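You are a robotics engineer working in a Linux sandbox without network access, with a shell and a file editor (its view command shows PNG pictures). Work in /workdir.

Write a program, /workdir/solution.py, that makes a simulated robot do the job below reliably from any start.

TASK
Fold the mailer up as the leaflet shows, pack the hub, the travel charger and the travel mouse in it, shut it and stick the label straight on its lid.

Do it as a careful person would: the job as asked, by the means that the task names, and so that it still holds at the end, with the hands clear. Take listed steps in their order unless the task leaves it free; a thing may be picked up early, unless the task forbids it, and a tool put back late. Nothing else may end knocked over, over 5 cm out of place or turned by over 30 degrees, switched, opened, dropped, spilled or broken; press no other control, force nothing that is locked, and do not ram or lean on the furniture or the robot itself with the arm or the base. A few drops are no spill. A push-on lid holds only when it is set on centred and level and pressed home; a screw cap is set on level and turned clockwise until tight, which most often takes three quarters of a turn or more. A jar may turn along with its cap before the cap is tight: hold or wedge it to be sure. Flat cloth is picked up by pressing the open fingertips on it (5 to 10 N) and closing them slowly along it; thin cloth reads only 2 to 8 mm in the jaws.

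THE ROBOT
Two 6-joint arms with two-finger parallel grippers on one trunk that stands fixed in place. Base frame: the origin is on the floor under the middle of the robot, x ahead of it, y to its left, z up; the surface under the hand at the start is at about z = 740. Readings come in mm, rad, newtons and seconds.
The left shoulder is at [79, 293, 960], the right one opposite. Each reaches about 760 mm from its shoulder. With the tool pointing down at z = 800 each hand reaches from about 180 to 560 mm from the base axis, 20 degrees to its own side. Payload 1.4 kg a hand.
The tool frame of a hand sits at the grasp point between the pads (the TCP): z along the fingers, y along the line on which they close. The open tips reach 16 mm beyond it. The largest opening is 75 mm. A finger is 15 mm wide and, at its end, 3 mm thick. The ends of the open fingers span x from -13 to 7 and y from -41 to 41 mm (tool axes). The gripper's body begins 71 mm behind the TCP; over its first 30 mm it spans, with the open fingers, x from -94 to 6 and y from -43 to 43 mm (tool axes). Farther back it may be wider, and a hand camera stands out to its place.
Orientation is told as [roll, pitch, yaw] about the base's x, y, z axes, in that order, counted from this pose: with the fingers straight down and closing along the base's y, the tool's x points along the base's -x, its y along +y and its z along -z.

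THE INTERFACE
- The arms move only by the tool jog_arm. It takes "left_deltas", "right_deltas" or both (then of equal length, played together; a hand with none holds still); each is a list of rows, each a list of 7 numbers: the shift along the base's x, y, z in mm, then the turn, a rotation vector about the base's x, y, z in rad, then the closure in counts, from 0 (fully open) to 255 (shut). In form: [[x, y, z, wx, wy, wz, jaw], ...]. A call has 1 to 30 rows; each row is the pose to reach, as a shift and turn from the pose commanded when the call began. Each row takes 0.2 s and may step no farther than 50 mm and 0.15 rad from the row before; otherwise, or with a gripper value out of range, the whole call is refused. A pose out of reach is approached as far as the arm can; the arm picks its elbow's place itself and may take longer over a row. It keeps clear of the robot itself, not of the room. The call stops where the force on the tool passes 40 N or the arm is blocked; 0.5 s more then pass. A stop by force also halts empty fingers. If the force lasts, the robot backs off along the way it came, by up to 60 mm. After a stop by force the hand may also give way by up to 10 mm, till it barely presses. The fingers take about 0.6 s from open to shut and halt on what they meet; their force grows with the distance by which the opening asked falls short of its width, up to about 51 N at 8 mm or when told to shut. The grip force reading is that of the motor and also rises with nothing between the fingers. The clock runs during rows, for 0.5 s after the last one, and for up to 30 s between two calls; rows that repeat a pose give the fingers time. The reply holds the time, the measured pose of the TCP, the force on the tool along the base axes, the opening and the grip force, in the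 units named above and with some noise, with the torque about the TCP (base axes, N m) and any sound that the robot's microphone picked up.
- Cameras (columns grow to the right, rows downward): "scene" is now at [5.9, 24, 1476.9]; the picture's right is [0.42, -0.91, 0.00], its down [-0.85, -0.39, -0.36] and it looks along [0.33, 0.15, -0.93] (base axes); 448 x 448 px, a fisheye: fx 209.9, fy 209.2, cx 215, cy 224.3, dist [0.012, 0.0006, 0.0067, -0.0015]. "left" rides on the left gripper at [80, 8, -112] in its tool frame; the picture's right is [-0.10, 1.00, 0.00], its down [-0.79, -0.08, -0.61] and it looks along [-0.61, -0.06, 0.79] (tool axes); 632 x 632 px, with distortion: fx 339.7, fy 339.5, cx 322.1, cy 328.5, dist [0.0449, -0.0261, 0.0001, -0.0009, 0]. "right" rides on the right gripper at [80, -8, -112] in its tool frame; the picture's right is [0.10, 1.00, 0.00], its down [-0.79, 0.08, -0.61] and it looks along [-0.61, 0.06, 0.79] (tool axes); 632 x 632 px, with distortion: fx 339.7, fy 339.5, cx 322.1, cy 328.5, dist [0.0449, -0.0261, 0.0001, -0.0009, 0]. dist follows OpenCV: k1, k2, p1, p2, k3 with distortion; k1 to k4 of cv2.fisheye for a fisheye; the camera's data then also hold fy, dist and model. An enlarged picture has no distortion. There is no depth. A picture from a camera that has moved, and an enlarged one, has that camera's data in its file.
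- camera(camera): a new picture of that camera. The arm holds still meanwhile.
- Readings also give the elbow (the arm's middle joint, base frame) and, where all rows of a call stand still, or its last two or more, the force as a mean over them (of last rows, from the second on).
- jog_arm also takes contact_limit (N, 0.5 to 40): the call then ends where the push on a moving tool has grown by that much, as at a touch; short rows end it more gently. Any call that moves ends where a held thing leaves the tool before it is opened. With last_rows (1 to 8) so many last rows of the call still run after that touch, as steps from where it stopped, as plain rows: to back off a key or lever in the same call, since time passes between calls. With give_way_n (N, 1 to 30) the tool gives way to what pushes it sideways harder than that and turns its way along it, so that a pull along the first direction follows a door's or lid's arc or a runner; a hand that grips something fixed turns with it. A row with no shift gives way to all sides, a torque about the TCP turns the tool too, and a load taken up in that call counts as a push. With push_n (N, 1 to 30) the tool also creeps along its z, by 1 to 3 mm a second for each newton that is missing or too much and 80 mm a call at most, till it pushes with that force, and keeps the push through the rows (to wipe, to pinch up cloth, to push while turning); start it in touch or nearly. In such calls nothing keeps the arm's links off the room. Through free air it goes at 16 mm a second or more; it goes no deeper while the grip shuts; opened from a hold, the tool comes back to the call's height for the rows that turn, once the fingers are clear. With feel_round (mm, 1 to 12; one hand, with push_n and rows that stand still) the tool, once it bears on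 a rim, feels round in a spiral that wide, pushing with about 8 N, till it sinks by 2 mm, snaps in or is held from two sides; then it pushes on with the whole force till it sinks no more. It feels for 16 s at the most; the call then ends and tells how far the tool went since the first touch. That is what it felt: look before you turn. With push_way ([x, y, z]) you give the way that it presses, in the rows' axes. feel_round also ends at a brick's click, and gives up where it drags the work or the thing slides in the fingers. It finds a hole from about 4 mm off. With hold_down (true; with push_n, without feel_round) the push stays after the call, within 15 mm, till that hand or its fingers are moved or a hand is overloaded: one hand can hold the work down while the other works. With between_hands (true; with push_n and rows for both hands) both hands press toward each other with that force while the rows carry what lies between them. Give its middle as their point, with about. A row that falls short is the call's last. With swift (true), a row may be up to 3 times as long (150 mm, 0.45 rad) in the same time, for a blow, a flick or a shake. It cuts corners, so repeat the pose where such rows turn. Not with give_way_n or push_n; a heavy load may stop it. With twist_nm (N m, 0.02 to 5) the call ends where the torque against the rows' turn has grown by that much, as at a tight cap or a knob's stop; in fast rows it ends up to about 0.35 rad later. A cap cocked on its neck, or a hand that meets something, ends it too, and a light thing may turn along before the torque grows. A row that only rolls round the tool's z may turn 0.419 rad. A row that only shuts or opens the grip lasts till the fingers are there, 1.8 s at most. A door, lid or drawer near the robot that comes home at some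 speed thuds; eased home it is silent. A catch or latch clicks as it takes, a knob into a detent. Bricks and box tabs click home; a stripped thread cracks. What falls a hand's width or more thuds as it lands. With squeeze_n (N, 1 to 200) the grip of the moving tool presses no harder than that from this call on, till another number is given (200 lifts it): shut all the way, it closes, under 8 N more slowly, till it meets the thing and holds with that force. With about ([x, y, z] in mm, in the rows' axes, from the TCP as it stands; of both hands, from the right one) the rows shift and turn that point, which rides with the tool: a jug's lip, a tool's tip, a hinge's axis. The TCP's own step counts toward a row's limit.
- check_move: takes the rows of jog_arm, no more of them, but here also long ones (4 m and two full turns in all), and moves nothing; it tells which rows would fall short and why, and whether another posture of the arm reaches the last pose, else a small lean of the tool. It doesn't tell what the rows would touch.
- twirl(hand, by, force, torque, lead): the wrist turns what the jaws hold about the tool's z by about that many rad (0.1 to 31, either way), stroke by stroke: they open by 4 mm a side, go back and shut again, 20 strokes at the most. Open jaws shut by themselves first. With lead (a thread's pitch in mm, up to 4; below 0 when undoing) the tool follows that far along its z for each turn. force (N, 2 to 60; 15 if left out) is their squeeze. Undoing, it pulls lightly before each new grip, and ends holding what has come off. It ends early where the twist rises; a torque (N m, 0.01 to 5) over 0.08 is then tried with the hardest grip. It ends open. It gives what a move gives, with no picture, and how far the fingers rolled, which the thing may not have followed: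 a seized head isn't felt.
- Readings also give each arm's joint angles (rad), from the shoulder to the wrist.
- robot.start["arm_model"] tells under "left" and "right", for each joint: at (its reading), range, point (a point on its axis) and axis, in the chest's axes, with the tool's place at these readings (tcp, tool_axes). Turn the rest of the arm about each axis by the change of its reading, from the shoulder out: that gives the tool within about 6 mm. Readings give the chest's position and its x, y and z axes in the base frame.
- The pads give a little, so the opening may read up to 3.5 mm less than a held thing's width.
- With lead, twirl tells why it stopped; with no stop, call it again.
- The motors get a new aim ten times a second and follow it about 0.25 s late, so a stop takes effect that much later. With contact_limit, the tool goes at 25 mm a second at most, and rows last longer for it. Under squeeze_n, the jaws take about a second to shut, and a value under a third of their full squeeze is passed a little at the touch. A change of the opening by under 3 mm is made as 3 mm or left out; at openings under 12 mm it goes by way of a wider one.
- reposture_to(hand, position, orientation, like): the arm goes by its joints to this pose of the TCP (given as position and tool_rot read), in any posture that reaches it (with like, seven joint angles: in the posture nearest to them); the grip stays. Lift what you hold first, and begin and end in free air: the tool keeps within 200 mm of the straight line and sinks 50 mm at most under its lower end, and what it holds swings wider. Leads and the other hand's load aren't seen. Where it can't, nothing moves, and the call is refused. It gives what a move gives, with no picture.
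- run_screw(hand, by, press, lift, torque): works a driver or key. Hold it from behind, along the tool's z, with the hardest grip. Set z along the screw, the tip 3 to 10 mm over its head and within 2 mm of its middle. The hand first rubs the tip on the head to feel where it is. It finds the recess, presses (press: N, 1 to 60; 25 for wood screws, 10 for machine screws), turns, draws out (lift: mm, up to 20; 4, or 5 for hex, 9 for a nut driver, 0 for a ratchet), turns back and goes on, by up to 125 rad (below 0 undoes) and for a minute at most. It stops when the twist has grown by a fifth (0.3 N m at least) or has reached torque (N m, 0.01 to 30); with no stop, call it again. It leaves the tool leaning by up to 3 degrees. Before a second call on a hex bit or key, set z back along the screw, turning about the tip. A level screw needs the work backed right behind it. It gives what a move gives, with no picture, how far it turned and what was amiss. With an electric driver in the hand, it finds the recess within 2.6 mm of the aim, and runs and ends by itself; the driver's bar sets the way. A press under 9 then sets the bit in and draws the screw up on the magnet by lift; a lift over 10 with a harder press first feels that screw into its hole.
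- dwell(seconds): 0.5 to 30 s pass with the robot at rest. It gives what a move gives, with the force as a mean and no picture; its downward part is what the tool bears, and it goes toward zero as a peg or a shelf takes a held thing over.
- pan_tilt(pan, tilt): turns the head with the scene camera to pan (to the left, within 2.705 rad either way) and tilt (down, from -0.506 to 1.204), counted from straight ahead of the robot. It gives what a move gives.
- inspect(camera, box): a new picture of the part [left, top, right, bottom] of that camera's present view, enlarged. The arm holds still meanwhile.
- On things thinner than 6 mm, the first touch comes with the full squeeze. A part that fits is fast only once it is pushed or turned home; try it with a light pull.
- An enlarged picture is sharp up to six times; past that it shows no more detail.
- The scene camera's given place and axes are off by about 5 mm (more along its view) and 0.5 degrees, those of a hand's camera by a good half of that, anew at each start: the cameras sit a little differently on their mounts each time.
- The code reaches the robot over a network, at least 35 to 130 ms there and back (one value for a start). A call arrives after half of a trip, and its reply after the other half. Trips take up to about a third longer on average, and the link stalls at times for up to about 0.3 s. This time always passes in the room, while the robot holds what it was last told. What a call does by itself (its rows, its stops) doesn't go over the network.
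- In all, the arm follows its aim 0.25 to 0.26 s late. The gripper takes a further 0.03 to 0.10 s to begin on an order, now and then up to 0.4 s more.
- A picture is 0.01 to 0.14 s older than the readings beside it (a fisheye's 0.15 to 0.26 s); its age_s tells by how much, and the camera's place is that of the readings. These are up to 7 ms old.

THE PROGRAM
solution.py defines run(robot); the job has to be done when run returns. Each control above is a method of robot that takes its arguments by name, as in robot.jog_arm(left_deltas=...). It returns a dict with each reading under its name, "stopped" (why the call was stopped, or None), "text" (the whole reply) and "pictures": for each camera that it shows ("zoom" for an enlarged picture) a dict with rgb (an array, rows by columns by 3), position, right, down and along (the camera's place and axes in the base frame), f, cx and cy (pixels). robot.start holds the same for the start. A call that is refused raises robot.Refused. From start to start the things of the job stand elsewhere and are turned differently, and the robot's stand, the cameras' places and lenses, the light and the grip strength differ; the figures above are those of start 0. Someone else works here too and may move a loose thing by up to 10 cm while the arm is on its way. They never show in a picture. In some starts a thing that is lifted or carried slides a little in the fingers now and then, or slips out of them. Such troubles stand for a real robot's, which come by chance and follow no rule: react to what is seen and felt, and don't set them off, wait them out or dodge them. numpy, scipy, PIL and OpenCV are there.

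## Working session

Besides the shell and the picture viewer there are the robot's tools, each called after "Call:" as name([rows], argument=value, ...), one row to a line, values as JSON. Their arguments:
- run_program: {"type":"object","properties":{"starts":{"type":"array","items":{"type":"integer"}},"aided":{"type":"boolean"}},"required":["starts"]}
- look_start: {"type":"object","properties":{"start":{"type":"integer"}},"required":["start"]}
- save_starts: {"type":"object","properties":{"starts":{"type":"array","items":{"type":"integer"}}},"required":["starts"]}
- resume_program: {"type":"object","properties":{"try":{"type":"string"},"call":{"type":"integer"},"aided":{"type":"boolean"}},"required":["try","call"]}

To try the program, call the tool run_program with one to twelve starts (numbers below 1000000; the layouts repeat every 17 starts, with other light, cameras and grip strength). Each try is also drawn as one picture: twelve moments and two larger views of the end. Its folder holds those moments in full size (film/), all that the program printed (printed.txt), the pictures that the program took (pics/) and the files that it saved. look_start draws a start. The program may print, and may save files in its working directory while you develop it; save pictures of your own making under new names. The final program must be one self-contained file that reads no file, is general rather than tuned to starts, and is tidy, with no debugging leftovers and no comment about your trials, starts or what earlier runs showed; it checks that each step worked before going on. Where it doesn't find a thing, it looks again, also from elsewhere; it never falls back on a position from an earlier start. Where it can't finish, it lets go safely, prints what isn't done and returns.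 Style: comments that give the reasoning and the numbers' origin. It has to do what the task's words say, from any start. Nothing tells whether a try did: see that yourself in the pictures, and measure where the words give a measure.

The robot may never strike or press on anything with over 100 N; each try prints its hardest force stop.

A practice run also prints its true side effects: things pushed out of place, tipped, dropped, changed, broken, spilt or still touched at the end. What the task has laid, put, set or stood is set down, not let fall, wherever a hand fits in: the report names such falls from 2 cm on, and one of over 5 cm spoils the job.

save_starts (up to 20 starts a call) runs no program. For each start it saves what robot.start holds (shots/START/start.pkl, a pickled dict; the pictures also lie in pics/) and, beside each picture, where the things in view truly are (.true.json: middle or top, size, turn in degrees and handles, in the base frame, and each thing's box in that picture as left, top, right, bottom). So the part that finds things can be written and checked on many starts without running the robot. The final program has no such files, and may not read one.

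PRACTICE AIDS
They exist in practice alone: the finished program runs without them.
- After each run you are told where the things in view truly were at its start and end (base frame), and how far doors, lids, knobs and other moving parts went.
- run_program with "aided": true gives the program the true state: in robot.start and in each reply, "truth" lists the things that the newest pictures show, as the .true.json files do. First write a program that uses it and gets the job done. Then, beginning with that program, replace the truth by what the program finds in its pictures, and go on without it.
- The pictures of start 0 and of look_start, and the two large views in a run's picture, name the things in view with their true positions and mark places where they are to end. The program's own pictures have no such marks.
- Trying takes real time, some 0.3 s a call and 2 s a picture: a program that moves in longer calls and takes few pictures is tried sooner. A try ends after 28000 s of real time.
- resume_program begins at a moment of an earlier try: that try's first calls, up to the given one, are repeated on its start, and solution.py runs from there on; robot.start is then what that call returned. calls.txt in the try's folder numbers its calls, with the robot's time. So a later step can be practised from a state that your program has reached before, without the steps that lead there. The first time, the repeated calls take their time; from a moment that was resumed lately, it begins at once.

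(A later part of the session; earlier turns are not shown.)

Call:
run_program(starts=[115,102,103,104,105,108,109,110,111,114,116,106], aided=true)

```text
start 115: the program ran to its end; ended at 1000 s after 641 calls; force stops 2, the hardest at 62 N; side effects: none; picture: runs/102_start115/film.png
truly, at the start (base frame, mm): mailer middle [428.0, 73.0, 741.0], turned -68.0 degrees; hub middle [637.0, 309.0, 748.0], turned -99.0 degrees; mailer inside top [431.0, 74.0, 743.0], turned -68.0 degrees; travel charger middle [435.0, -226.0, 751.0], turned -64.0 degrees; travel mouse middle [484.0, 335.0, 752.0], turned 107.0 degrees; label middle [588.0, -209.0, 815.0], turned -124.0 degrees; mailer left inner wall middle [354.0, 253.0, 741.0], turned to 0.0 degrees (shut 90.0, open 0.0); mailer left wall top middle [366.0, 224.0, 741.0], turned to 0.0 degrees (shut 90.0, open 0.0); mailer left outer wall middle [378.0, 195.0, 741.0], turned to -0.0 degrees (shut 90.0, open 0.0); mailer left front ear middle [303.0, 157.0, 741.0], turned to -0.0 degrees (shut 90.0, open 0.0); mailer right front ear middle [397.0, -75.0, 741.0], turned to -0.0 degrees (shut 90.0, open 0.0); mailer front wall middle [349.0, 41.0, 741.0], turned to 0.0 degrees (shut 90.0, open 0.0); mailer left back ear middle [458.0, 220.0, 741.0], turned to 0.0 degrees (shut 90.0, open 0.0); mailer right outer wall middle [477.0, -50.0, 741.0], turned to -0.0 degrees (shut 90.0, open 0.0); orange clip caddy middle [340.0, 450.0, 759.0], turned -84.0 degrees; mailer right wall top middle [489.0, -79.0, 741.0], turned to 0.0 degrees (shut 90.0, open 0.0)
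truly, at the end (base frame, mm): mailer middle [356.0, 10.0, 741.0], turned -89.0 degrees; travel charger middle [340.0, -36.0, 754.0], turned -90.0 degrees; label middle [357.0, -13.0, 801.0], turned -90.0 degrees; orange clip caddy middle [340.0, 450.0, 759.0], turned -84.0 degrees; mailer left wall top middle [355.0, 110.0, 799.0], turned to 80.1 degrees (shut 90.0, open 0.0); mailer left front ear middle [323.0, 110.0, 769.0], turned to 89.5 degrees (shut 90.0, open 0.0); mailer left outer wall middle [355.0, 113.0, 770.0], turned to 89.6 degrees (shut 90.0, open 0.0); mailer right wall top middle [357.0, -90.0, 799.0], turned to 80.4 degrees (shut 90.0, open 0.0); mailer left inner wall middle [355.0, 106.0, 772.0], turned to 99.0 degrees (shut 90.0, open 0.0); mailer left lid wing middle [354.0, 101.0, 778.0], turned to 93.1 degrees (shut 90.0, open 0.0); mailer left back ear middle [386.0, 110.0, 768.0], turned to 89.5 degrees (shut 90.0, open 0.0); mailer right front ear middle [325.0, -90.0, 769.0], turned to 89.5 degrees (shut 90.0, open 0.0); mailer right outer wall middle [357.0, -93.0, 770.0], turned to 89.6 degrees (shut 90.0, open 0.0); mailer right lid wing middle [356.0, -82.0, 778.0], turned to 90.6 degrees (shut 90.0, open 0.0); mailer right inner wall middle [357.0, -86.0, 772.0], turned to 98.8 degrees (shut 90.0, open 0.0)
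truly, parts that move: mailer left inner wall turns from 90 (shut) to 0 (open) degrees: 0 at the start, 0 to 109.6 on the way, 99 at the end; mailer left wall top turns from 90 (shut) to 0 (open) degrees: 0 at the start, -0.3 to 98.1 on the way, 80.1 at the end; mailer left outer wall turns from 90 (shut) to 0 (open) degrees: -0 at the start, -0 to 90.4 on the way, 89.6 at the end; mailer left front ear turns from 90 (shut) to 0 (open) degrees: -0 at the start, -19.8 to 143.8 on the way, 89.5 at the end; mailer right front ear turns from 90 (shut) to 0 (open) degrees: -0 at the start, -7.3 to 158.5 on the way, 89.5 at the end; mailer front wall turns from 90 (shut) to 0 (open) degrees: 0 at the start, 0 to 145.2 on the way, 89.1 at the end; mailer left back ear turns from 90 (shut) to 0 (open) degrees: 0 at the start, -1 to 144.2 on the way, 89.5 at the end; mailer right outer wall turns from 90 (shut) to 0 (open) degrees: -0 at the start, -0 to 90.5 on the way, 89.6 at the end

start 102: the program ran to its end; ended at 950 s after 570 calls; force stops 0; side effects: none; picture: runs/102_start102/film.png
truly, at the start (base frame, mm): mailer middle [472.0, 66.0, 741.0], turned 54.0 degrees; hub middle [414.0, 405.0, 748.0], turned -14.0 degrees; mailer inside top [469.0, 69.0, 743.0], turned 54.0 degrees; travel charger middle [306.0, -187.0, 751.0], turned -113.0 degrees; travel mouse middle [601.0, 321.0, 752.0], turned -124.0 degrees; label middle [531.0, -356.0, 815.0], turned -105.0 degrees; mailer lid middle [336.0, 165.0, 741.0], turned to -0.0 degrees (shut 90.0, open 0.0); mailer tuck flap middle [272.0, 212.0, 741.0], turned to -0.0 degrees (shut 90.0, open 0.0); mailer left inner wall middle [358.0, -91.0, 741.0], turned to 0.0 degrees (shut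 90.0, open 0.0); mailer right lid wing middle [402.0, 257.0, 741.0], turned to 0.0 degrees (shut 90.0, open 0.0); mailer left back ear middle [331.0, 15.0, 741.0], turned to 0.0 degrees (shut 90.0, open 0.0); mailer left wall top middle [376.0, -66.0, 741.0], turned to 0.0 degrees (shut 90.0, open 0.0); mailer back wall middle [404.0, 116.0, 741.0], turned to -0.0 degrees (shut 90.0, open 0.0); mailer left outer wall middle [395.0, -40.0, 741.0], turned to -0.0 degrees (shut 90.0, open 0.0); mailer left lid wing middle [269.0, 75.0, 741.0], turned to 0.0 degrees (shut 90.0, open 0.0); mailer right back ear middle [478.0, 217.0, 741.0], turned to 0.0 degrees (shut 90.0, open 0.0)
truly, at the end (base frame, mm): mailer middle [361.0, -5.0, 741.0], turned -89.0 degrees; travel charger middle [344.0, -50.0, 754.0], turned -88.0 degrees; label middle [361.0, -27.0, 801.0], turned -90.0 degrees; orange clip caddy middle [290.0, 400.0, 759.0], turned -84.0 degrees; label feeder middle [554.0, -369.0, 777.0], turned -97.0 degrees; mailer right wall top middle [363.0, -105.0, 799.0], turned to 80.6 degrees (shut 90.0, open 0.0); mailer right front ear middle [331.0, -106.0, 769.0], turned to 89.5 degrees (shut 90.0, open 0.0); mailer right outer wall middle [363.0, -109.0, 770.0], turned to 89.6 degrees (shut 90.0, open 0.0); mailer right lid wing middle [362.0, -97.0, 778.0], turned to 91.8 degrees (shut 90.0, open 0.0); mailer right inner wall middle [363.0, -102.0, 772.0], turned to 98.6 degrees (shut 90.0, open 0.0); mailer left wall top middle [358.0, 95.0, 799.0], turned to 80.0 degrees (shut 90.0, open 0.0); mailer left front ear middle [326.0, 94.0, 769.0], turned to 89.5 degrees (shut 90.0, open 0.0); mailer left outer wall middle [358.0, 98.0, 770.0], turned to 89.6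 degrees (shut 90.0, open 0.0); mailer left lid wing middle [357.0, 87.0, 778.0], turned to 88.8 degrees (shut 90.0, open 0.0); mailer left inner wall middle [358.0, 91.0, 772.0], turned to 99.1 degrees (shut 90.0, open 0.0)
truly, parts that move: mailer lid turns from 90 (shut) to 0 (open) degrees: -0 at the start, -25.2 to 88.2 on the way, 87.8 at the end; mailer tuck flap turns from 90 (shut) to 0 (open) degrees: -0 at the start, -0 to 113.3 on the way, 91.7 at the end; mailer left inner wall turns from 90 (shut) to 0 (open) degrees: 0 at the start, 0 to 113.1 on the way, 99.1 at the end; mailer right lid wing turns from 90 (shut) to 0 (open) degrees: 0 at the start, -2.8 to 157.3 on the way, 91.8 at the end; mailer left back ear turns from 90 (shut) to 0 (open) degrees: 0 at the start, -4.9 to 144.8 on the way, 89.5 at the end; mailer left wall top turns from 90 (shut) to 0 (open) degrees: 0 at the start, -0.2 to 97.8 on the way, 80 at the end; mailer back wall turns from 90 (shut) to 0 (open) degrees: -0 at the start, -1.8 to 91.4 on the way, 91.3 at the end; mailer left outer wall turns from 90 (shut) to 0 (open) degrees: -0 at the start, -0 to 90.4 on the way, 89.6 at the end

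start 103: the program ran to its end; ended at 1079 s after 728 calls; force stops 0; side effects: none; picture: runs/102_start103/film.png
truly, at the start (base frame, mm): mailer middle [419.0, 37.0, 741.0], turned -91.0 degrees; hub middle [558.0, 264.0, 748.0], turned -106.0 degrees; mailer inside top [423.0, 37.0, 743.0], turned -91.0 degrees; travel charger middle [346.0, -249.0, 751.0], turned -26.0 degrees; travel mouse middle [473.0, 427.0, 752.0], turned -119.0 degrees; label middle [657.0, -173.0, 815.0], turned -52.0 degrees; mailer right front ear middle [333.0, -86.0, 741.0], turned to -0.0 degrees (shut 90.0, open 0.0); mailer left front ear middle [337.0, 163.0, 741.0], turned to -0.0 degrees (shut 90.0, open 0.0); mailer left wall top middle [421.0, 201.0, 741.0], turned to 0.0 degrees (shut 90.0, open 0.0); mailer left inner wall middle [422.0, 232.0, 741.0], turned to 0.0 degrees (shut 90.0, open 0.0); mailer left outer wall middle [421.0, 169.0, 741.0], turned to -0.0 degrees (shut 90.0, open 0.0); mailer right wall top middle [416.0, -127.0, 741.0], turned to 0.0 degrees (shut 90.0, open 0.0); mailer right outer wall middle [417.0, -95.0, 741.0], turned to -0.0 degrees (shut 90.0, open 0.0); mailer right inner wall middle [416.0, -158.0, 741.0], turned to 0.0 degrees (shut 90.0, open 0.0); mailer front wall middle [334.0, 38.0, 741.0], turned to 0.0 degrees (shut 90.0, open 0.0); mailer left back ear middle [504.0, 161.0, 741.0], turned to 0.0 degrees (shut 90.0, open 0.0)
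truly, at the end (base frame, mm): mailer middle [358.0, -7.0, 741.0], turned -90.0 degrees; travel charger middle [340.0, -50.0, 754.0], turned -90.0 degrees; label middle [357.0, -29.0, 801.0], turned -90.0 degrees; orange clip caddy middle [340.0, 450.0, 759.0], turned -84.0 degrees; mailer right wall top middle [358.0, -107.0, 799.0], turned to 79.0 degrees (shut 90.0, open 0.0); mailer left wall top middle [358.0, 93.0, 799.0], turned to 79.7 degrees (shut 90.0, open 0.0); mailer right front ear middle [326.0, -107.0, 769.0], turned to 89.5 degrees (shut 90.0, open 0.0); mailer right outer wall middle [358.0, -110.0, 770.0], turned to 89.6 degrees (shut 90.0, open 0.0); mailer left front ear middle [326.0, 93.0, 769.0], turned to 89.5 degrees (shut 90.0, open 0.0); mailer left outer wall middle [358.0, 97.0, 770.0], turned to 89.6 degrees (shut 90.0, open 0.0); mailer right lid wing middle [357.0, -99.0, 778.0], turned to 90.9 degrees (shut 90.0, open 0.0); mailer right inner wall middle [358.0, -103.0, 772.0], turned to 100.1 degrees (shut 90.0, open 0.0); mailer left inner wall middle [358.0, 89.0, 772.0], turned to 99.4 degrees (shut 90.0, open 0.0); mailer left lid wing middle [357.0, 84.0, 778.0], turned to 92.2 degrees (shut 90.0, open 0.0); mailer left back ear middle [389.0, 93.0, 768.0], turned to 89.5 degrees (shut 90.0, open 0.0)
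truly, parts that move: mailer right front ear turns from 90 (shut) to 0 (open) degrees: -0 at the start, -0.6 to 146.1 on the way, 89.5 at the end; mailer left front ear turns from 90 (shut) to 0 (open) degrees: -0 at the start, -9.2 to 157.6 on the way, 89.5 at the end; mailer left wall top turns from 90 (shut) to 0 (open) degrees: 0 at the start, -0.2 to 99.3 on the way, 79.7 at the end; mailer left inner wall turns from 90 (shut) to 0 (open) degrees: 0 at the start, 0 to 112.6 on the way, 99.4 at the end; mailer left outer wall turns from 90 (shut) to 0 (open) degrees: -0 at the start, -0 to 90.5 on the way, 89.6 at the end; mailer right wall top turns from 90 (shut) to 0 (open) degrees: 0 at the start, -0.2 to 94.4 on the way, 79 at the end; mailer right outer wall turns from 90 (shut) to 0 (open) degrees: -0 at the start, -0 to 90.4 on the way, 89.6 at the end; mailer right inner wall turns from 90 (shut) to 0 (open) degrees: 0 at the start, 0 to 113.9 on the way, 100.1 at the end

start 104: the program ran to its end; ended at 1070 s after 670 calls; force stops 0; side effects: none; picture: runs/102_start104/film.png
truly, at the start (base frame, mm): mailer middle [435.0, 22.0, 741.0], turned 164.0 degrees; hub middle [351.0, 223.0, 748.0], turned -82.0 degrees; mailer inside top [434.0, 18.0, 743.0], turned 164.0 degrees; travel charger middle [322.0, -296.0, 751.0], turned -152.0 degrees; travel mouse middle [535.0, 248.0, 752.0], turned -135.0 degrees; label middle [488.0, -443.0, 815.0], turned -71.0 degrees; mailer tuck flap middle [367.0, -217.0, 741.0], turned to -0.0 degrees (shut 90.0, open 0.0); mailer lid middle [389.0, -141.0, 741.0], turned to -0.0 degrees (shut 90.0, open 0.0); orange clip caddy middle [290.0, 350.0, 759.0], turned -84.0 degrees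; mailer right lid wing middle [280.0, -111.0, 741.0], turned to 0.0 degrees (shut 90.0, open 0.0); mailer back wall middle [412.0, -60.0, 741.0], turned to -0.0 degrees (shut 90.0, open 0.0); mailer left lid wing middle [497.0, -172.0, 741.0], turned to 0.0 degrees (shut 90.0, open 0.0); mailer right back ear middle [292.0, -25.0, 741.0], turned to 0.0 degrees (shut 90.0, open 0.0); mailer left back ear middle [532.0, -93.0, 741.0], turned to 0.0 degrees (shut 90.0, open 0.0); mailer right outer wall middle [308.0, 57.0, 741.0], turned to -0.0 degrees (shut 90.0, open 0.0); mailer right wall top middle [277.0, 66.0, 741.0], turned to 0.0 degrees (shut 90.0, open 0.0)
truly, at the end (base frame, mm): mailer middle [386.0, 38.0, 741.0], turned -76.0 degrees; label middle [393.0, 15.0, 801.0], turned -76.0 degrees; orange clip caddy middle [290.0, 350.0, 759.0], turned -84.0 degrees; label feeder middle [516.0, -427.0, 777.0], turned -77.0 degrees; mailer left wall top middle [362.0, 136.0, 799.0], turned to 80.4 degrees (shut 90.0, open 0.0); mailer left outer wall middle [361.0, 139.0, 770.0], turned to 89.6 degrees (shut 90.0, open 0.0); mailer left front ear middle [331.0, 128.0, 769.0], turned to 89.5 degrees (shut 90.0, open 0.0); mailer left inner wall middle [363.0, 132.0, 772.0], turned to 98.8 degrees (shut 90.0, open 0.0); mailer left lid wing middle [363.0, 127.0, 778.0], turned to 92.4 degrees (shut 90.0, open 0.0); mailer left back ear middle [392.0, 143.0, 768.0], turned to 89.5 degrees (shut 90.0, open 0.0)
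truly, parts that move: mailer tuck flap turns from 90 (shut) to 0 (open) degrees: -0 at the start, -0.3 to 112.4 on the way, 91.7 at the end; mailer lid turns from 90 (shut) to 0 (open) degrees: -0 at the start, -24.1 to 88.1 on the way, 87.9 at the end; mailer right lid wing turns from 90 (shut) to 0 (open) degrees: 0 at the start, -2.1 to 153 on the way, 90.8 at the end; mailer back wall turns from 90 (shut) to 0 (open) degrees: -0 at the start, -0.6 to 91.4 on the way, 91.3 at the end; mailer left lid wing turns from 90 (shut) to 0 (open) degrees: 0 at the start, -1.6 to 155.6 on the way, 92.4 at the end; mailer right back ear turns from 90 (shut) to 0 (open) degrees: 0 at the start, -1 to 142.2 on the way, 89.5 at the end; mailer left back ear turns from 90 (shut) to 0 (open) degrees: 0 at the start, -5.3 to 145.3 on the way, 89.5 at the end; mailer right outer wall turns from 90 (shut) to 0 (open) degrees: -0 at the start, -0 to 90.5 on the way, 89.6 at the end

start 105: the program ran to its end; ended at 1016 s after 580 calls; force stops 0; side effects: none; picture: runs/102_start105/film.png
truly, at the start (base frame, mm): mailer middle [315.0, -21.0, 741.0], turned -85.0 degrees; hub middle [334.0, 278.0, 748.0], turned 172.0 degrees; mailer inside top [319.0, -21.0, 743.0], turned -85.0 degrees; travel charger middle [288.0, -392.0, 751.0], turned -67.0 degrees; travel mouse middle [526.0, 177.0, 752.0], turned -99.0 degrees; label middle [393.0, -411.0, 815.0], turned -112.0 degrees; mailer left front ear middle [220.0, 96.0, 741.0], turned to -0.0 degrees (shut 90.0, open 0.0); mailer left outer wall middle [303.0, 110.0, 741.0], turned to -0.0 degrees (shut 90.0, open 0.0); mailer front wall middle [230.0, -29.0, 741.0], turned to 0.0 degrees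 (shut 90.0, open 0.0); mailer left wall top middle [300.0, 142.0, 741.0], turned to 0.0 degrees (shut 90.0, open 0.0); mailer left inner wall middle [297.0, 173.0, 741.0], turned to 0.0 degrees (shut 90.0, open 0.0); mailer left back ear middle [387.0, 111.0, 741.0], turned to 0.0 degrees (shut 90.0, open 0.0); mailer right inner wall middle [332.0, -215.0, 741.0], turned to 0.0 degrees (shut 90.0, open 0.0); mailer back wall middle [400.0, -13.0, 741.0], turned to -0.0 degrees (shut 90.0, open 0.0); mailer right wall top middle [329.0, -184.0, 741.0], turned to 0.0 degrees (shut 90.0, open 0.0); mailer right outer wall middle [327.0, -153.0, 741.0], turned to -0.0 degrees (shut 90.0, open 0.0)
truly, at the end (base frame, mm): mailer middle [353.0, -11.0, 741.0], turned -89.0 degrees; travel charger middle [337.0, -55.0, 754.0], turned 90.0 degrees; label middle [353.0, -33.0, 801.0], turned -89.0 degrees; orange clip caddy middle [290.0, 350.0, 759.0], turned -84.0 degrees; label feeder middle [415.0, -424.0, 777.0], turned -105.0 degrees; mailer right wall top middle [355.0, -111.0, 799.0], turned to 80.6 degrees (shut 90.0, open 0.0); mailer right front ear middle [323.0, -112.0, 769.0], turned to 89.5 degrees (shut 90.0, open 0.0); mailer left wall top middle [352.0, 89.0, 799.0], turned to 80.2 degrees (shut 90.0, open 0.0); mailer right outer wall middle [355.0, -115.0, 770.0], turned to 89.6 degrees (shut 90.0, open 0.0); mailer right lid wing middle [353.0, -103.0, 778.0], turned to 89.2 degrees (shut 90.0, open 0.0); mailer right inner wall middle [355.0, -107.0, 772.0], turned to 98.6 degrees (shut 90.0, open 0.0); mailer left front ear middle [320.0, 89.0, 769.0], turned to 89.5 degrees (shut 90.0, open 0.0); mailer left outer wall middle [352.0, 92.0, 770.0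], turned to 89.6 degrees (shut 90.0, open 0.0); mailer left inner wall middle [352.0, 85.0, 772.0], turned to 99.0 degrees (shut 90.0, open 0.0); mailer left lid wing middle [351.0, 80.0, 778.0], turned to 92.1 degrees (shut 90.0, open 0.0); mailer left back ear middle [383.0, 89.0, 768.0], turned to 89.5 degrees (shut 90.0, open 0.0)
truly, parts that move: mailer left front ear turns from 90 (shut) to 0 (open) degrees: -0 at the start, -21.2 to 146.1 on the way, 89.5 at the end; mailer left outer wall turns from 90 (shut) to 0 (open) degrees: -0 at the start, -0 to 90.4 on the way, 89.6 at the end; mailer front wall turns from 90 (shut) to 0 (open) degrees: 0 at the start, -0.2 to 153.3 on the way, 89.1 at the end; mailer left wall top turns from 90 (shut) to 0 (open) degrees: 0 at the start, -0.2 to 98.2 on the way, 80.2 at the end; mailer left inner wall turns from 90 (shut) to 0 (open) degrees: 0 at the start, 0 to 109.4 on the way, 99 at the end; mailer left back ear turns from 90 (shut) to 0 (open) degrees: 0 at the start, -4.9 to 144.3 on the way, 89.5 at the end; mailer right inner wall turns from 90 (shut) to 0 (open) degrees: 0 at the start, 0 to 109.2 on the way, 98.6 at the end; mailer back wall turns from 90 (shut) to 0 (open) degrees: -0 at the start, -1.3 to 91.4 on the way, 91.3 at the end

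start 108: the program ran to its end; ended at 758 s after 432 calls; force stops 0; side effects: none; picture: runs/102_start108/film.png
truly, at the start (base frame, mm): mailer middle [457.0, -67.0, 741.0], turned -159.0 degrees; hub middle [565.0, 141.0, 748.0], turned -79.0 degrees; mailer inside top [459.0, -71.0, 743.0], turned -159.0 degrees; travel charger middle [391.0, -544.0, 751.0], turned 140.0 degrees; travel mouse middle [327.0, 118.0, 752.0], turned -66.0 degrees; label middle [643.0, -379.0, 815.0], turned -118.0 degrees; orange clip caddy middle [340.0, 250.0, 759.0], turned -84.0 degrees; mailer right back ear middle [371.0, -190.0, 741.0], turned to 0.0 degrees (shut 90.0, open 0.0); mailer right lid wing middle [414.0, -266.0, 741.0], turned to 0.0 degrees (shut 90.0, open 0.0); mailer right inner wall middle [275.0, -138.0, 741.0], turned to 0.0 degrees (shut 90.0, open 0.0); mailer right wall top middle [304.0, -127.0, 741.0], turned to 0.0 degrees (shut 90.0, open 0.0); mailer right outer wall middle [334.0, -115.0, 741.0], turned to -0.0 degrees (shut 90.0, open 0.0); mailer back wall middle [488.0, -146.0, 741.0], turned to -0.0 degrees (shut 90.0, open 0.0); mailer lid middle [518.0, -224.0, 741.0], turned to -0.0 degrees (shut 90.0, open 0.0); mailer right front ear middle [310.0, -35.0, 741.0], turned to -0.0 degrees (shut 90.0, open 0.0); mailer tuck flap middle [548.0, -298.0, 741.0], turned to -0.0 degrees (shut 90.0, open 0.0)
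truly, at the end (base frame, mm): mailer middle [410.0, -17.0, 741.0], turned -117.0 degrees; hub middle [585.0, 301.0, 748.0], turned -40.0 degrees; mailer inside top [414.0, -18.0, 743.0], turned -117.0 degrees; travel charger middle [391.0, -544.0, 751.0], turned 140.0 degrees; travel mouse middle [350.0, 354.0, 752.0], turned -79.0 degrees; label middle [643.0, -379.0, 815.0], turned -118.0 degrees; mailer left wall top middle [456.0, 72.0, 798.0], turned to 90.7 degrees (shut 90.0, open 0.0); mailer left front ear middle [428.0, 87.0, 769.0], turned to 89.5 degrees (shut 90.0, open 0.0); mailer left outer wall middle [458.0, 75.0, 770.0], turned to 89.5 degrees (shut 90.0, open 0.0); mailer left inner wall middle [455.0, 69.0, 770.0], turned to 88.6 degrees (shut 90.0, open 0.0); mailer left back ear middle [485.0, 58.0, 769.0], turned to 89.5 degrees (shut 90.0, open 0.0); mailer left lid wing middle [508.0, 60.0, 854.0], turned to -1.3 degrees (shut 90.0, open 0.0); mailer right lid wing middle [405.0, -141.0, 854.0], turned to -0.1 degrees (shut 90.0, open 0.0); mailer front wall middle [360.0, 9.0, 770.0], turned to 89.2 degrees (shut 90.0, open 0.0); mailer lid middle [456.0, -40.0, 853.0], turned to 5.7 degrees (shut 90.0, open 0.0); mailer right wall top middle [365.0, -106.0, 799.0], turned to 80.8 degrees (shut 90.0, open 0.0)
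truly, parts that move: mailer right back ear turns from 90 (shut) to 0 (open) degrees: 0 at the start, -1 to 142.8 on the way, 89.5 at the end; mailer right lid wing turns from 90 (shut) to 0 (open) degrees: 0 at the start, -0.1 to 0 on the way, -0.1 at the end; mailer right inner wall turns from 90 (shut) to 0 (open) degrees: 0 at the start, 0 to 112.4 on the way, 98.4 at the end; mailer right wall top turns from 90 (shut) to 0 (open) degrees: 0 at the start, -0.1 to 97.8 on the way, 80.8 at the end; mailer right outer wall turns from 90 (shut) to 0 (open) degrees: -0 at the start, -0 to 90.4 on the way, 89.6 at the end; mailer back wall turns from 90 (shut) to 0 (open) degrees: -0 at the start, -2.6 to 89.6 on the way, 89.6 at the end; mailer lid turns from 90 (shut) to 0 (open) degrees: -0 at the start, -1.5 to 19.1 on the way, 5.7 at the end; mailer right front ear turns from 90 (shut) to 0 (open) degrees: -0 at the start, -26.8 to 145.1 on the way, 89.5 at the end
Trying again, as the side wall's tabs didn't click.
Trying again, as the side wall's tabs didn't click.

start 109: the program ran to its end; ended at 911 s after 541 calls; force stops 0; side effects: none; picture: runs/102_start109/film.png
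truly, at the start (base frame, mm): mailer middle [358.0, -92.0, 741.0], turned -104.0 degrees; hub middle [520.0, 311.0, 748.0], turned -163.0 degrees; mailer inside top [362.0, -93.0, 743.0], turned -104.0 degrees; travel charger middle [306.0, -412.0, 751.0], turned -144.0 degrees; travel mouse middle [523.0, 188.0, 752.0], turned -72.0 degrees; label middle [630.0, -369.0, 815.0], turned -87.0 degrees; orange clip caddy middle [340.0, 300.0, 759.0], turned -84.0 degrees; mailer right wall top middle [318.0, -250.0, 741.0], turned to 0.0 degrees (shut 90.0, open 0.0); mailer right outer wall middle [326.0, -220.0, 741.0], turned to -0.0 degrees (shut 90.0, open 0.0); mailer right inner wall middle [311.0, -281.0, 741.0], turned to 0.0 degrees (shut 90.0, open 0.0); mailer right front ear middle [247.0, -192.0, 741.0], turned to -0.0 degrees (shut 90.0, open 0.0); mailer right back ear middle [409.0, -233.0, 741.0], turned to 0.0 degrees (shut 90.0, open 0.0); mailer front wall middle [276.0, -71.0, 741.0], turned to 0.0 degrees (shut 90.0, open 0.0); mailer right lid wing middle [495.0, -242.0, 741.0], turned to 0.0 degrees (shut 90.0, open 0.0); mailer back wall middle [441.0, -112.0, 741.0], turned to -0.0 degrees (shut 90.0, open 0.0); mailer lid middle [522.0, -133.0, 741.0], turned to -0.0 degrees (shut 90.0, open 0.0)
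truly, at the end (base frame, mm): mailer middle [362.0, -11.0, 741.0], turned -89.0 degrees; travel charger middle [344.0, -57.0, 754.0], turned -88.0 degrees; label middle [362.0, -32.0, 801.0], turned -90.0 degrees; orange clip caddy middle [340.0, 300.0, 759.0], turned -84.0 degrees; mailer right wall top middle [363.0, -112.0, 799.0], turned to 80.3 degrees (shut 90.0, open 0.0); mailer right front ear middle [331.0, -112.0, 769.0], turned to 89.5 degrees (shut 90.0, open 0.0); mailer right outer wall middle [363.0, -115.0, 770.0], turned to 89.6 degrees (shut 90.0, open 0.0); mailer left wall top middle [360.0, 89.0, 799.0], turned to 81.6 degrees (shut 90.0, open 0.0); mailer right lid wing middle [362.0, -104.0, 778.0], turned to 88.9 degrees (shut 90.0, open 0.0); mailer right inner wall middle [363.0, -108.0, 772.0], turned to 98.9 degrees (shut 90.0, open 0.0); mailer left front ear middle [328.0, 88.0, 769.0], turned to 89.5 degrees (shut 90.0, open 0.0); mailer left outer wall middle [360.0, 92.0, 770.0], turned to 89.6 degrees (shut 90.0, open 0.0); mailer left inner wall middle [360.0, 85.0, 771.0], turned to 97.6 degrees (shut 90.0, open 0.0); mailer left lid wing middle [359.0, 80.0, 778.0], turned to 91.9 degrees (shut 90.0, open 0.0); mailer left back ear middle [391.0, 89.0, 768.0], turned to 89.5 degrees (shut 90.0, open 0.0)
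truly, parts that move: mailer right wall top turns from 90 (shut) to 0 (open) degrees: 0 at the start, -0.2 to 98 on the way, 80.3 at the end; mailer right outer wall turns from 90 (shut) to 0 (open) degrees: -0 at the start, -0 to 90.4 on the way, 89.6 at the end; mailer right inner wall turns from 90 (shut) to 0 (open) degrees: 0 at the start, 0 to 107.2 on the way, 98.9 at the end; mailer right front ear turns from 90 (shut) to 0 (open) degrees: -0 at the start, -17.6 to 146.6 on the way, 89.5 at the end; mailer right back ear turns from 90 (shut) to 0 (open) degrees: 0 at the start, -5.1 to 143.3 on the way, 89.5 at the end; mailer front wall turns from 90 (shut) to 0 (open) degrees: 0 at the start, -2.3 to 151.2 on the way, 89.1 at the end; mailer right lid wing turns from 90 (shut) to 0 (open) degrees: 0 at the start, -1.6 to 149.4 on the way, 88.9 at the end; mailer back wall turns from 90 (shut) to 0 (open) degrees: -0 at the start, -2.2 to 91.4 on the way, 91.3 at the end

start 110: the program ran to its end; ended at 1073 s after 734 calls; force stops 0; side effects: none; picture: runs/102_start110/film.png
truly, at the start (base frame, mm): mailer middle [412.0, -159.0, 741.0], turned 19.0 degrees; hub middle [399.0, 338.0, 748.0], turned -67.0 degrees; mailer inside top [410.0, -156.0, 743.0], turned 19.0 degrees; travel charger middle [299.0, -445.0, 751.0], turned -27.0 degrees; travel mouse middle [463.0, 470.0, 752.0], turned 97.0 degrees; label middle [388.0, -397.0, 815.0], turned -81.0 degrees; mailer tuck flap middle [330.0, 75.0, 741.0], turned to -0.0 degrees (shut 90.0, open 0.0); mailer lid middle [356.0, 0.0, 741.0], turned to -0.0 degrees (shut 90.0, open 0.0); mailer left back ear middle [266.0, -121.0, 741.0], turned to 0.0 degrees (shut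 90.0, open 0.0); mailer left outer wall middle [287.0, -203.0, 741.0], turned to -0.0 degrees (shut 90.0, open 0.0); mailer left wall top middle [257.0, -213.0, 741.0], turned to 0.0 degrees (shut 90.0, open 0.0); mailer left lid wing middle [249.0, -36.0, 741.0], turned to 0.0 degrees (shut 90.0, open 0.0); mailer right lid wing middle [463.0, 38.0, 741.0], turned to 0.0 degrees (shut 90.0, open 0.0); mailer left inner wall middle [227.0, -223.0, 741.0], turned to 0.0 degrees (shut 90.0, open 0.0); mailer back wall middle [384.0, -79.0, 741.0], turned to -0.0 degrees (shut 90.0, open 0.0); mailer left front ear middle [321.0, -279.0, 741.0], turned to -0.0 degrees (shut 90.0, open 0.0)
truly, at the end (base frame, mm): label middle [308.0, -379.0, 935.0], turned -32.0 degrees; orange clip caddy middle [290.0, 350.0, 759.0], turned -84.0 degrees; label feeder middle [421.0, -386.0, 777.0], turned -86.0 degrees; mailer right wall top middle [352.0, -108.0, 799.0], turned to 79.9 degrees (shut 90.0, open 0.0); mailer right outer wall middle [352.0, -111.0, 770.0], turned to 89.6 degrees (shut 90.0, open 0.0); mailer left wall top middle [367.0, 92.0, 799.0], turned to 80.8 degrees (shut 90.0, open 0.0); mailer right lid wing middle [352.0, -99.0, 778.0], turned to 90.1 degrees (shut 90.0, open 0.0); mailer right inner wall middle [352.0, -104.0, 772.0], turned to 99.3 degrees (shut 90.0, open 0.0); mailer left outer wall middle [367.0, 95.0, 770.0], turned to 89.6 degrees (shut 90.0, open 0.0); mailer left lid wing middle [365.0, 82.0, 778.0], turned to 94.7 degrees (shut 90.0, open 0.0); mailer left inner wall middle [367.0, 88.0, 772.0], turned to 98.4 degrees (shut 90.0, open 0.0); mailer lid middle [360.0, -8.0, 799.0], turned to 87.9 degrees (shut 90.0, open 0.0);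 mailer tuck flap middle [306.0, -4.0, 775.0], turned to 91.7 degrees (shut 90.0, open 0.0); mailer front wall middle [303.0, -4.0, 770.0], turned to 89.1 degrees (shut 90.0, open 0.0); mailer back wall middle [415.0, -12.0, 770.0], turned to 91.3 degrees (shut 90.0, open 0.0)
truly, parts that move: mailer tuck flap turns from 90 (shut) to 0 (open) degrees: -0 at the start, -0 to 113.8 on the way, 91.7 at the end; mailer lid turns from 90 (shut) to 0 (open) degrees: -0 at the start, -25.4 to 88.3 on the way, 87.9 at the end; mailer left back ear turns from 90 (shut) to 0 (open) degrees: 0 at the start, -5.1 to 142 on the way, 89.5 at the end; mailer left outer wall turns from 90 (shut) to 0 (open) degrees: -0 at the start, -0 to 90.4 on the way, 89.6 at the end; mailer left wall top turns from 90 (shut) to 0 (open) degrees: 0 at the start, -0.2 to 99.2 on the way, 80.8 at the end; mailer left lid wing turns from 90 (shut) to 0 (open) degrees: 0 at the start, -2.1 to 159.7 on the way, 94.7 at the end; mailer right lid wing turns from 90 (shut) to 0 (open) degrees: 0 at the start, -1.1 to 155.2 on the way, 90.1 at the end; mailer left inner wall turns from 90 (shut) to 0 (open) degrees: 0 at the start, 0 to 108.9 on the way, 98.4 at the end
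Trying again, as a place is out of reach.
Trying again, as the label can't be found.

start 111: the program ran to its end; ended at 982 s after 594 calls; force stops 0; side effects: none; picture: runs/102_start111/film.png
truly, at the start (base frame, mm): mailer middle [388.0, -196.0, 741.0], turned -109.0 degrees; hub middle [471.0, 413.0, 748.0], turned -112.0 degrees; mailer inside top [392.0, -197.0, 743.0], turned -109.0 degrees; travel charger middle [336.0, -501.0, 751.0], turned -22.0 degrees; travel mouse middle [318.0, 129.0, 752.0], turned 85.0 degrees; label middle [508.0, -458.0, 815.0], turned -121.0 degrees; mailer right outer wall middle [344.0, -320.0, 741.0], turned to -0.0 degrees (shut 90.0, open 0.0); mailer right wall top middle [334.0, -350.0, 741.0], turned to 0.0 degrees (shut 90.0, open 0.0); mailer right front ear middle [268.0, -286.0, 741.0], turned to -0.0 degrees (shut 90.0, open 0.0); mailer right inner wall middle [324.0, -380.0, 741.0], turned to 0.0 degrees (shut 90.0, open 0.0); mailer left front ear middle [350.0, -50.0, 741.0], turned to -0.0 degrees (shut 90.0, open 0.0); mailer right back ear middle [426.0, -341.0, 741.0], turned to 0.0 degrees (shut 90.0, open 0.0); mailer front wall middle [308.0, -168.0, 741.0], turned to 0.0 degrees (shut 90.0, open 0.0); mailer back wall middle [468.0, -224.0, 741.0], turned to -0.0 degrees (shut 90.0, open 0.0); mailer left outer wall middle [431.0, -71.0, 741.0], turned to -0.0 degrees (shut 90.0, open 0.0); mailer left wall top middle [442.0, -41.0, 741.0], turned to 0.0 degrees (shut 90.0, open 0.0)
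truly, at the end (base frame, mm): mailer middle [343.0, -3.0, 741.0], turned -90.0 degrees; travel charger middle [322.0, -49.0, 754.0], turned -90.0 degrees; label middle [343.0, -27.0, 809.0], turned -91.0 degrees; orange clip caddy middle [290.0, 300.0, 759.0], turned -84.0 degrees; label feeder middle [526.0, -478.0, 777.0], turned -112.0 degrees; mailer right wall top middle [343.0, -104.0, 799.0], turned to 79.7 degrees (shut 90.0, open 0.0); mailer right front ear middle [311.0, -103.0, 769.0], turned to 89.5 degrees (shut 90.0, open 0.0); mailer right lid wing middle [339.0, -95.0, 787.0], turned to 90.7 degrees (shut 90.0, open 0.0); mailer right outer wall middle [343.0, -107.0, 770.0], turned to 89.6 degrees (shut 90.0, open 0.0); mailer left wall top middle [344.0, 97.0, 799.0], turned to 81.9 degrees (shut 90.0, open 0.0); mailer right inner wall middle [343.0, -100.0, 772.0], turned to 99.4 degrees (shut 90.0, open 0.0); mailer left front ear middle [312.0, 97.0, 769.0], turned to 89.5 degrees (shut 90.0, open 0.0); mailer left outer wall middle [344.0, 100.0, 770.0], turned to 89.6 degrees (shut 90.0, open 0.0); mailer left lid wing middle [340.0, 88.0, 787.0], turned to 92.8 degrees (shut 90.0, open 0.0); mailer left inner wall middle [344.0, 93.0, 771.0], turned to 97.3 degrees (shut 90.0, open 0.0); mailer left back ear middle [375.0, 97.0, 768.0], turned to 89.5 degrees (shut 90.0, open 0.0)
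truly, parts that move: mailer right outer wall turns from 90 (shut) to 0 (open) degrees: -0 at the start, -0 to 90.5 on the way, 89.6 at the end; mailer right wall top turns from 90 (shut) to 0 (open) degrees: 0 at the start, -0.1 to 98.1 on the way, 79.7 at the end; mailer right front ear turns from 90 (shut) to 0 (open) degrees: -0 at the start, -27.8 to 145.2 on the way, 89.5 at the end; mailer right inner wall turns from 90 (shut) to 0 (open) degrees: 0 at the start, 0 to 109.3 on the way, 99.4 at the end; mailer left front ear turns from 90 (shut) to 0 (open) degrees: -0 at the start, -11.8 to 153.6 on the way, 89.5 at the end; mailer right back ear turns from 90 (shut) to 0 (open) degrees: 0 at the start, -1.2 to 141.6 on the way, 89.5 at the end; mailer front wall turns from 90 (shut) to 0 (open) degrees: 0 at the start, -1 to 148.2 on the way, 89.6 at the end; mailer back wall turns from 90 (shut) to 0 (open) degrees: -0 at the start, -1.5 to 91.3 on the way, 91.3 at the end

start 114: the program ran to its end; ended at 1158 s after 717 calls; force stops 0; side effects: none; picture: runs/102_start114/film.png
truly, at the start (base frame, mm): mailer middle [415.0, -124.0, 741.0], turned -105.0 degrees; hub middle [381.0, 288.0, 748.0], turned -59.0 degrees; mailer inside top [419.0, -125.0, 743.0], turned -105.0 degrees; travel charger middle [250.0, -357.0, 751.0], turned 58.0 degrees; travel mouse middle [288.0, 62.0, 752.0], turned 178.0 degrees; label middle [432.0, -462.0, 815.0], turned -102.0 degrees; mailer right inner wall middle [365.0, -313.0, 741.0], turned to 0.0 degrees (shut 90.0, open 0.0); mailer right wall top middle [373.0, -283.0, 741.0], turned to 0.0 degrees (shut 90.0, open 0.0); mailer right outer wall middle [382.0, -252.0, 741.0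], turned to -0.0 degrees (shut 90.0, open 0.0); mailer right front ear middle [303.0, -224.0, 741.0], turned to -0.0 degrees (shut 90.0, open 0.0); mailer left front ear middle [366.0, 18.0, 741.0], turned to -0.0 degrees (shut 90.0, open 0.0); mailer front wall middle [333.0, -103.0, 741.0], turned to 0.0 degrees (shut 90.0, open 0.0); mailer right back ear middle [464.0, -267.0, 741.0], turned to 0.0 degrees (shut 90.0, open 0.0); mailer left outer wall middle [449.0, 3.0, 741.0], turned to -0.0 degrees (shut 90.0, open 0.0); label feeder middle [469.0, -469.0, 777.0], turned -102.0 degrees; mailer left wall top middle [457.0, 34.0, 741.0], turned to 0.0 degrees (shut 90.0, open 0.0)
truly, at the end (base frame, mm): mailer middle [359.0, -3.0, 741.0], turned -91.0 degrees; label middle [358.0, -27.0, 801.0], turned -92.0 degrees; orange clip caddy middle [240.0, 300.0, 759.0], turned -84.0 degrees; label feeder middle [441.0, -463.0, 777.0], turned -93.0 degrees; mailer right wall top middle [357.0, -103.0, 799.0], turned to 80.6 degrees (shut 90.0, open 0.0); mailer left wall top middle [361.0, 97.0, 799.0], turned to 81.7 degrees (shut 90.0, open 0.0); mailer right front ear middle [325.0, -102.0, 769.0], turned to 89.5 degrees (shut 90.0, open 0.0); mailer left front ear middle [329.0, 98.0, 769.0], turned to 89.5 degrees (shut 90.0, open 0.0); mailer right outer wall middle [357.0, -107.0, 770.0], turned to 89.6 degrees (shut 90.0, open 0.0); mailer left outer wall middle [361.0, 100.0, 770.0], turned to 89.6 degrees (shut 90.0, open 0.0); mailer right inner wall middle [357.0, -99.0, 772.0], turned to 98.6 degrees (shut 90.0, open 0.0); mailer right lid wing middle [356.0, -94.0, 779.0], turned to 92.2 degrees (shut 90.0, open 0.0); mailer left lid wing middle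 [360.0, 88.0, 779.0], turned to 91.5 degrees (shut 90.0, open 0.0); mailer left inner wall middle [361.0, 93.0, 771.0], turned to 97.5 degrees (shut 90.0, open 0.0); mailer left back ear middle [392.0, 96.0, 768.0], turned to 89.5 degrees (shut 90.0, open 0.0)
truly, parts that move: mailer right inner wall turns from 90 (shut) to 0 (open) degrees: 0 at the start, 0 to 106.4 on the way, 98.6 at the end; mailer right wall top turns from 90 (shut) to 0 (open) degrees: 0 at the start, -0.2 to 98.4 on the way, 80.6 at the end; mailer right outer wall turns from 90 (shut) to 0 (open) degrees: -0 at the start, -0 to 90.5 on the way, 89.6 at the end; mailer right front ear turns from 90 (shut) to 0 (open) degrees: -0 at the start, -20.4 to 145.2 on the way, 89.5 at the end; mailer left front ear turns from 90 (shut) to 0 (open) degrees: -0 at the start, -7.6 to 157.9 on the way, 89.5 at the end; mailer front wall turns from 90 (shut) to 0 (open) degrees: 0 at the start, -4.8 to 145.4 on the way, 89.1 at the end; mailer right back ear turns from 90 (shut) to 0 (open) degrees: 0 at the start, -1 to 143.5 on the way, 89.5 at the end; mailer left outer wall turns from 90 (shut) to 0 (open) degrees: -0 at the start, -0 to 90.5 on the way, 89.6 at the end
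Trying again, as the label hasn't come off its feeder.

start 116: the program ran to its end; ended at 974 s after 586 calls; force stops 0; side effects: none; picture: runs/102_start116/film.png
truly, at the start (base frame, mm): mailer middle [370.0, -189.0, 741.0], turned -98.0 degrees; hub middle [529.0, 223.0, 748.0], turned -122.0 degrees; mailer inside top [373.0, -190.0, 743.0], turned -98.0 degrees; travel charger middle [465.0, -383.0, 751.0], turned 99.0 degrees; travel mouse middle [532.0, 74.0, 752.0], turned -38.0 degrees; label middle [628.0, -420.0, 815.0], turned -96.0 degrees; orange clip caddy middle [290.0, 250.0, 759.0], turned -84.0 degrees; mailer right front ear middle [269.0, -301.0, 741.0], turned to -0.0 degrees (shut 90.0, open 0.0); mailer right outer wall middle [351.0, -320.0, 741.0], turned to -0.0 degrees (shut 90.0, open 0.0); mailer right wall top middle [347.0, -351.0, 741.0], turned to 0.0 degrees (shut 90.0, open 0.0); mailer right inner wall middle [343.0, -382.0, 741.0], turned to 0.0 degrees (shut 90.0, open 0.0); mailer front wall middle [286.0, -177.0, 741.0], turned to 0.0 degrees (shut 90.0, open 0.0); mailer right back ear middle [435.0, -324.0, 741.0], turned to 0.0 degrees (shut 90.0, open 0.0); mailer back wall middle [454.0, -201.0, 741.0], turned to -0.0 degrees (shut 90.0, open 0.0); mailer right lid wing middle [522.0, -324.0, 741.0], turned to 0.0 degrees (shut 90.0, open 0.0); mailer left front ear middle [304.0, -54.0, 741.0], turned to -0.0 degrees (shut 90.0, open 0.0)
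truly, at the end (base frame, mm): mailer middle [357.0, -26.0, 741.0], turned -90.0 degrees; travel charger middle [340.0, -72.0, 754.0], turned 91.0 degrees; label middle [356.0, -48.0, 801.0], turned -90.0 degrees; orange clip caddy middle [290.0, 250.0, 759.0], turned -84.0 degrees; mailer right wall top middle [357.0, -126.0, 799.0], turned to 80.1 degrees (shut 90.0, open 0.0); mailer right front ear middle [325.0, -126.0, 769.0], turned to 89.5 degrees (shut 90.0, open 0.0); mailer right outer wall middle [357.0, -129.0, 770.0], turned to 89.6 degrees (shut 90.0, open 0.0); mailer right lid wing middle [356.0, -117.0, 778.0], turned to 91.2 degrees (shut 90.0, open 0.0); mailer right inner wall middle [357.0, -122.0, 772.0], turned to 99.1 degrees (shut 90.0, open 0.0); grooved post middle [545.0, 700.0, 876.0], turned -90.0 degrees; mailer left wall top middle [357.0, 75.0, 799.0], turned to 80.6 degrees (shut 90.0, open 0.0); mailer left front ear middle [325.0, 75.0, 769.0], turned to 89.5 degrees (shut 90.0, open 0.0); mailer left outer wall middle [357.0, 78.0, 770.0], turned to 89.6 degrees (shut 90.0, open 0.0)
truly, parts that move: mailer right front ear turns from 90 (shut) to 0 (open) degrees: -0 at the start, -27.8 to 145.7 on the way, 89.5 at the end; mailer right outer wall turns from 90 (shut) to 0 (open) degrees: -0 at the start, -0.1 to 90.5 on the way, 89.6 at the end; mailer right wall top turns from 90 (shut) to 0 (open) degrees: 0 at the start, -0.1 to 99 on the way, 80.1 at the end; mailer right inner wall turns from 90 (shut) to 0 (open) degrees: 0 at the start, 0 to 107.7 on the way, 99.1 at the end; mailer front wall turns from 90 (shut) to 0 (open) degrees: 0 at the start, -0.1 to 148.3 on the way, 89.1 at the end; mailer right back ear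 turns from 90 (shut) to 0 (open) degrees: 0 at the start, -1 to 143 on the way, 89.5 at the end; mailer back wall turns from 90 (shut) to 0 (open) degrees: -0 at the start, -0.6 to 91.4 on the way, 91.3 at the end; mailer right lid wing turns from 90 (shut) to 0 (open) degrees: 0 at the start, -0.8 to 153.5 on the way, 91.2 at the end

start 106: the program ran to its end; ended at 457 s after 298 calls; force stops 0; side effects: kit box right inner is still touched; picture: runs/102_start106/film.png
truly, at the start (base frame, mm): mailer middle [394.0, -4.0, 741.0], turned -104.0 degrees; hub middle [432.0, 314.0, 748.0], turned 101.0 degrees; mailer inside top [397.0, -5.0, 743.0], turned -104.0 degrees; travel charger middle [374.0, -386.0, 751.0], turned -171.0 degrees; travel mouse middle [529.0, 340.0, 752.0], turned -67.0 degrees; label middle [494.0, -256.0, 815.0], turned -119.0 degrees; mailer right wall top middle [354.0, -163.0, 741.0], turned to 0.0 degrees (shut 90.0, open 0.0); mailer right outer wall middle [361.0, -132.0, 741.0], turned to -0.0 degrees (shut 90.0, open 0.0); mailer right inner wall middle [346.0, -194.0, 741.0], turned to 0.0 degrees (shut 90.0, open 0.0); mailer left front ear middle [343.0, 137.0, 741.0], turned to -0.0 degrees (shut 90.0, open 0.0); mailer right back ear middle [444.0, -146.0, 741.0], turned to 0.0 degrees (shut 90.0, open 0.0); mailer right front ear middle [282.0, -105.0, 741.0], turned to -0.0 degrees (shut 90.0, open 0.0); mailer front wall middle [311.0, 16.0, 741.0], turned to 0.0 degrees (shut 90.0, open 0.0); mailer left outer wall middle [426.0, 124.0, 741.0], turned to -0.0 degrees (shut 90.0, open 0.0); mailer left wall top middle [433.0, 155.0, 741.0], turned to 0.0 degrees (shut 90.0, open 0.0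); mailer left inner wall middle [441.0, 185.0, 741.0], turned to 0.0 degrees (shut 90.0, open 0.0)
truly, at the end (base frame, mm): mailer middle [358.0, 2.0, 742.0], turned -96.0 degrees; hub middle [462.0, 430.0, 748.0], turned -122.0 degrees; mailer inside top [361.0, 2.0, 743.0], turned -96.0 degrees; travel charger middle [374.0, -386.0, 751.0], turned -171.0 degrees; label middle [494.0, -256.0, 815.0], turned -119.0 degrees; mailer right inner wall middle [336.0, -192.0, 741.0], turned to 0.1 degrees (shut 90.0, open 0.0); mailer right wall top middle [340.0, -161.0, 741.0], turned to -0.1 degrees (shut 90.0, open 0.0); mailer right outer wall middle [343.0, -129.0, 741.0], turned to -0.0 degrees (shut 90.0, open 0.0); mailer right back ear middle [405.0, -129.0, 768.0], turned to -1.2 degrees (shut 90.0, open 0.0); mailer right front ear middle [278.0, -114.0, 768.0], turned to -17.5 degrees (shut 90.0, open 0.0); mailer right lid wing middle [411.0, -117.0, 854.0], turned to 0.2 degrees (shut 90.0, open 0.0); mailer left back ear middle [432.0, 120.0, 768.0], turned to -1.2 degrees (shut 90.0, open 0.0); mailer back wall middle [418.0, -5.0, 770.0], turned to 81.0 degrees (shut 90.0, open 0.0); mailer left lid wing middle [435.0, 107.0, 854.0], turned to 0.0 degrees (shut 90.0, open 0.0); label feeder middle [526.0, -274.0, 777.0], turned -119.0 degrees; mailer lid middle [423.0, -5.0, 853.0], turned to 8.3 degrees (shut 90.0, open 0.0)
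truly, parts that move: mailer right wall top turns from 90 (shut) to 0 (open) degrees: 0 at the start, -0.2 to 0 on the way, -0.1 at the end; mailer right outer wall turns from 90 (shut) to 0 (open) degrees: -0 at the start, -0 to 2.3 on the way, -0 at the end; mailer right inner wall turns from 90 (shut) to 0 (open) degrees: 0 at the start, 0 to 0.2 on the way, 0.1 at the end; mailer left front ear turns from 90 (shut) to 0 (open) degrees: -0 at the start, -38.5 to -0 on the way, -17.5 at the end; mailer right back ear turns from 90 (shut) to 0 (open) degrees: 0 at the start, -5.7 to 0.2 on the way, -1.2 at the end; mailer right front ear turns from 90 (shut) to 0 (open) degrees: -0 at the start, -17.5 to -0 on the way, -17.5 at the end; mailer front wall turns from 90 (shut) to 0 (open) degrees: 0 at the start, 0 to 151.2 on the way, 84.7 at the end; mailer left outer wall turns from 90 (shut) to 0 (open) degrees: -0 at the start, -0 to 2.3 on the way, 0 at the end
Trying again, as the left hand can't reach [513. 123. 907.].
Trying again, as the left hand can't reach [516. 124. 907.].
```

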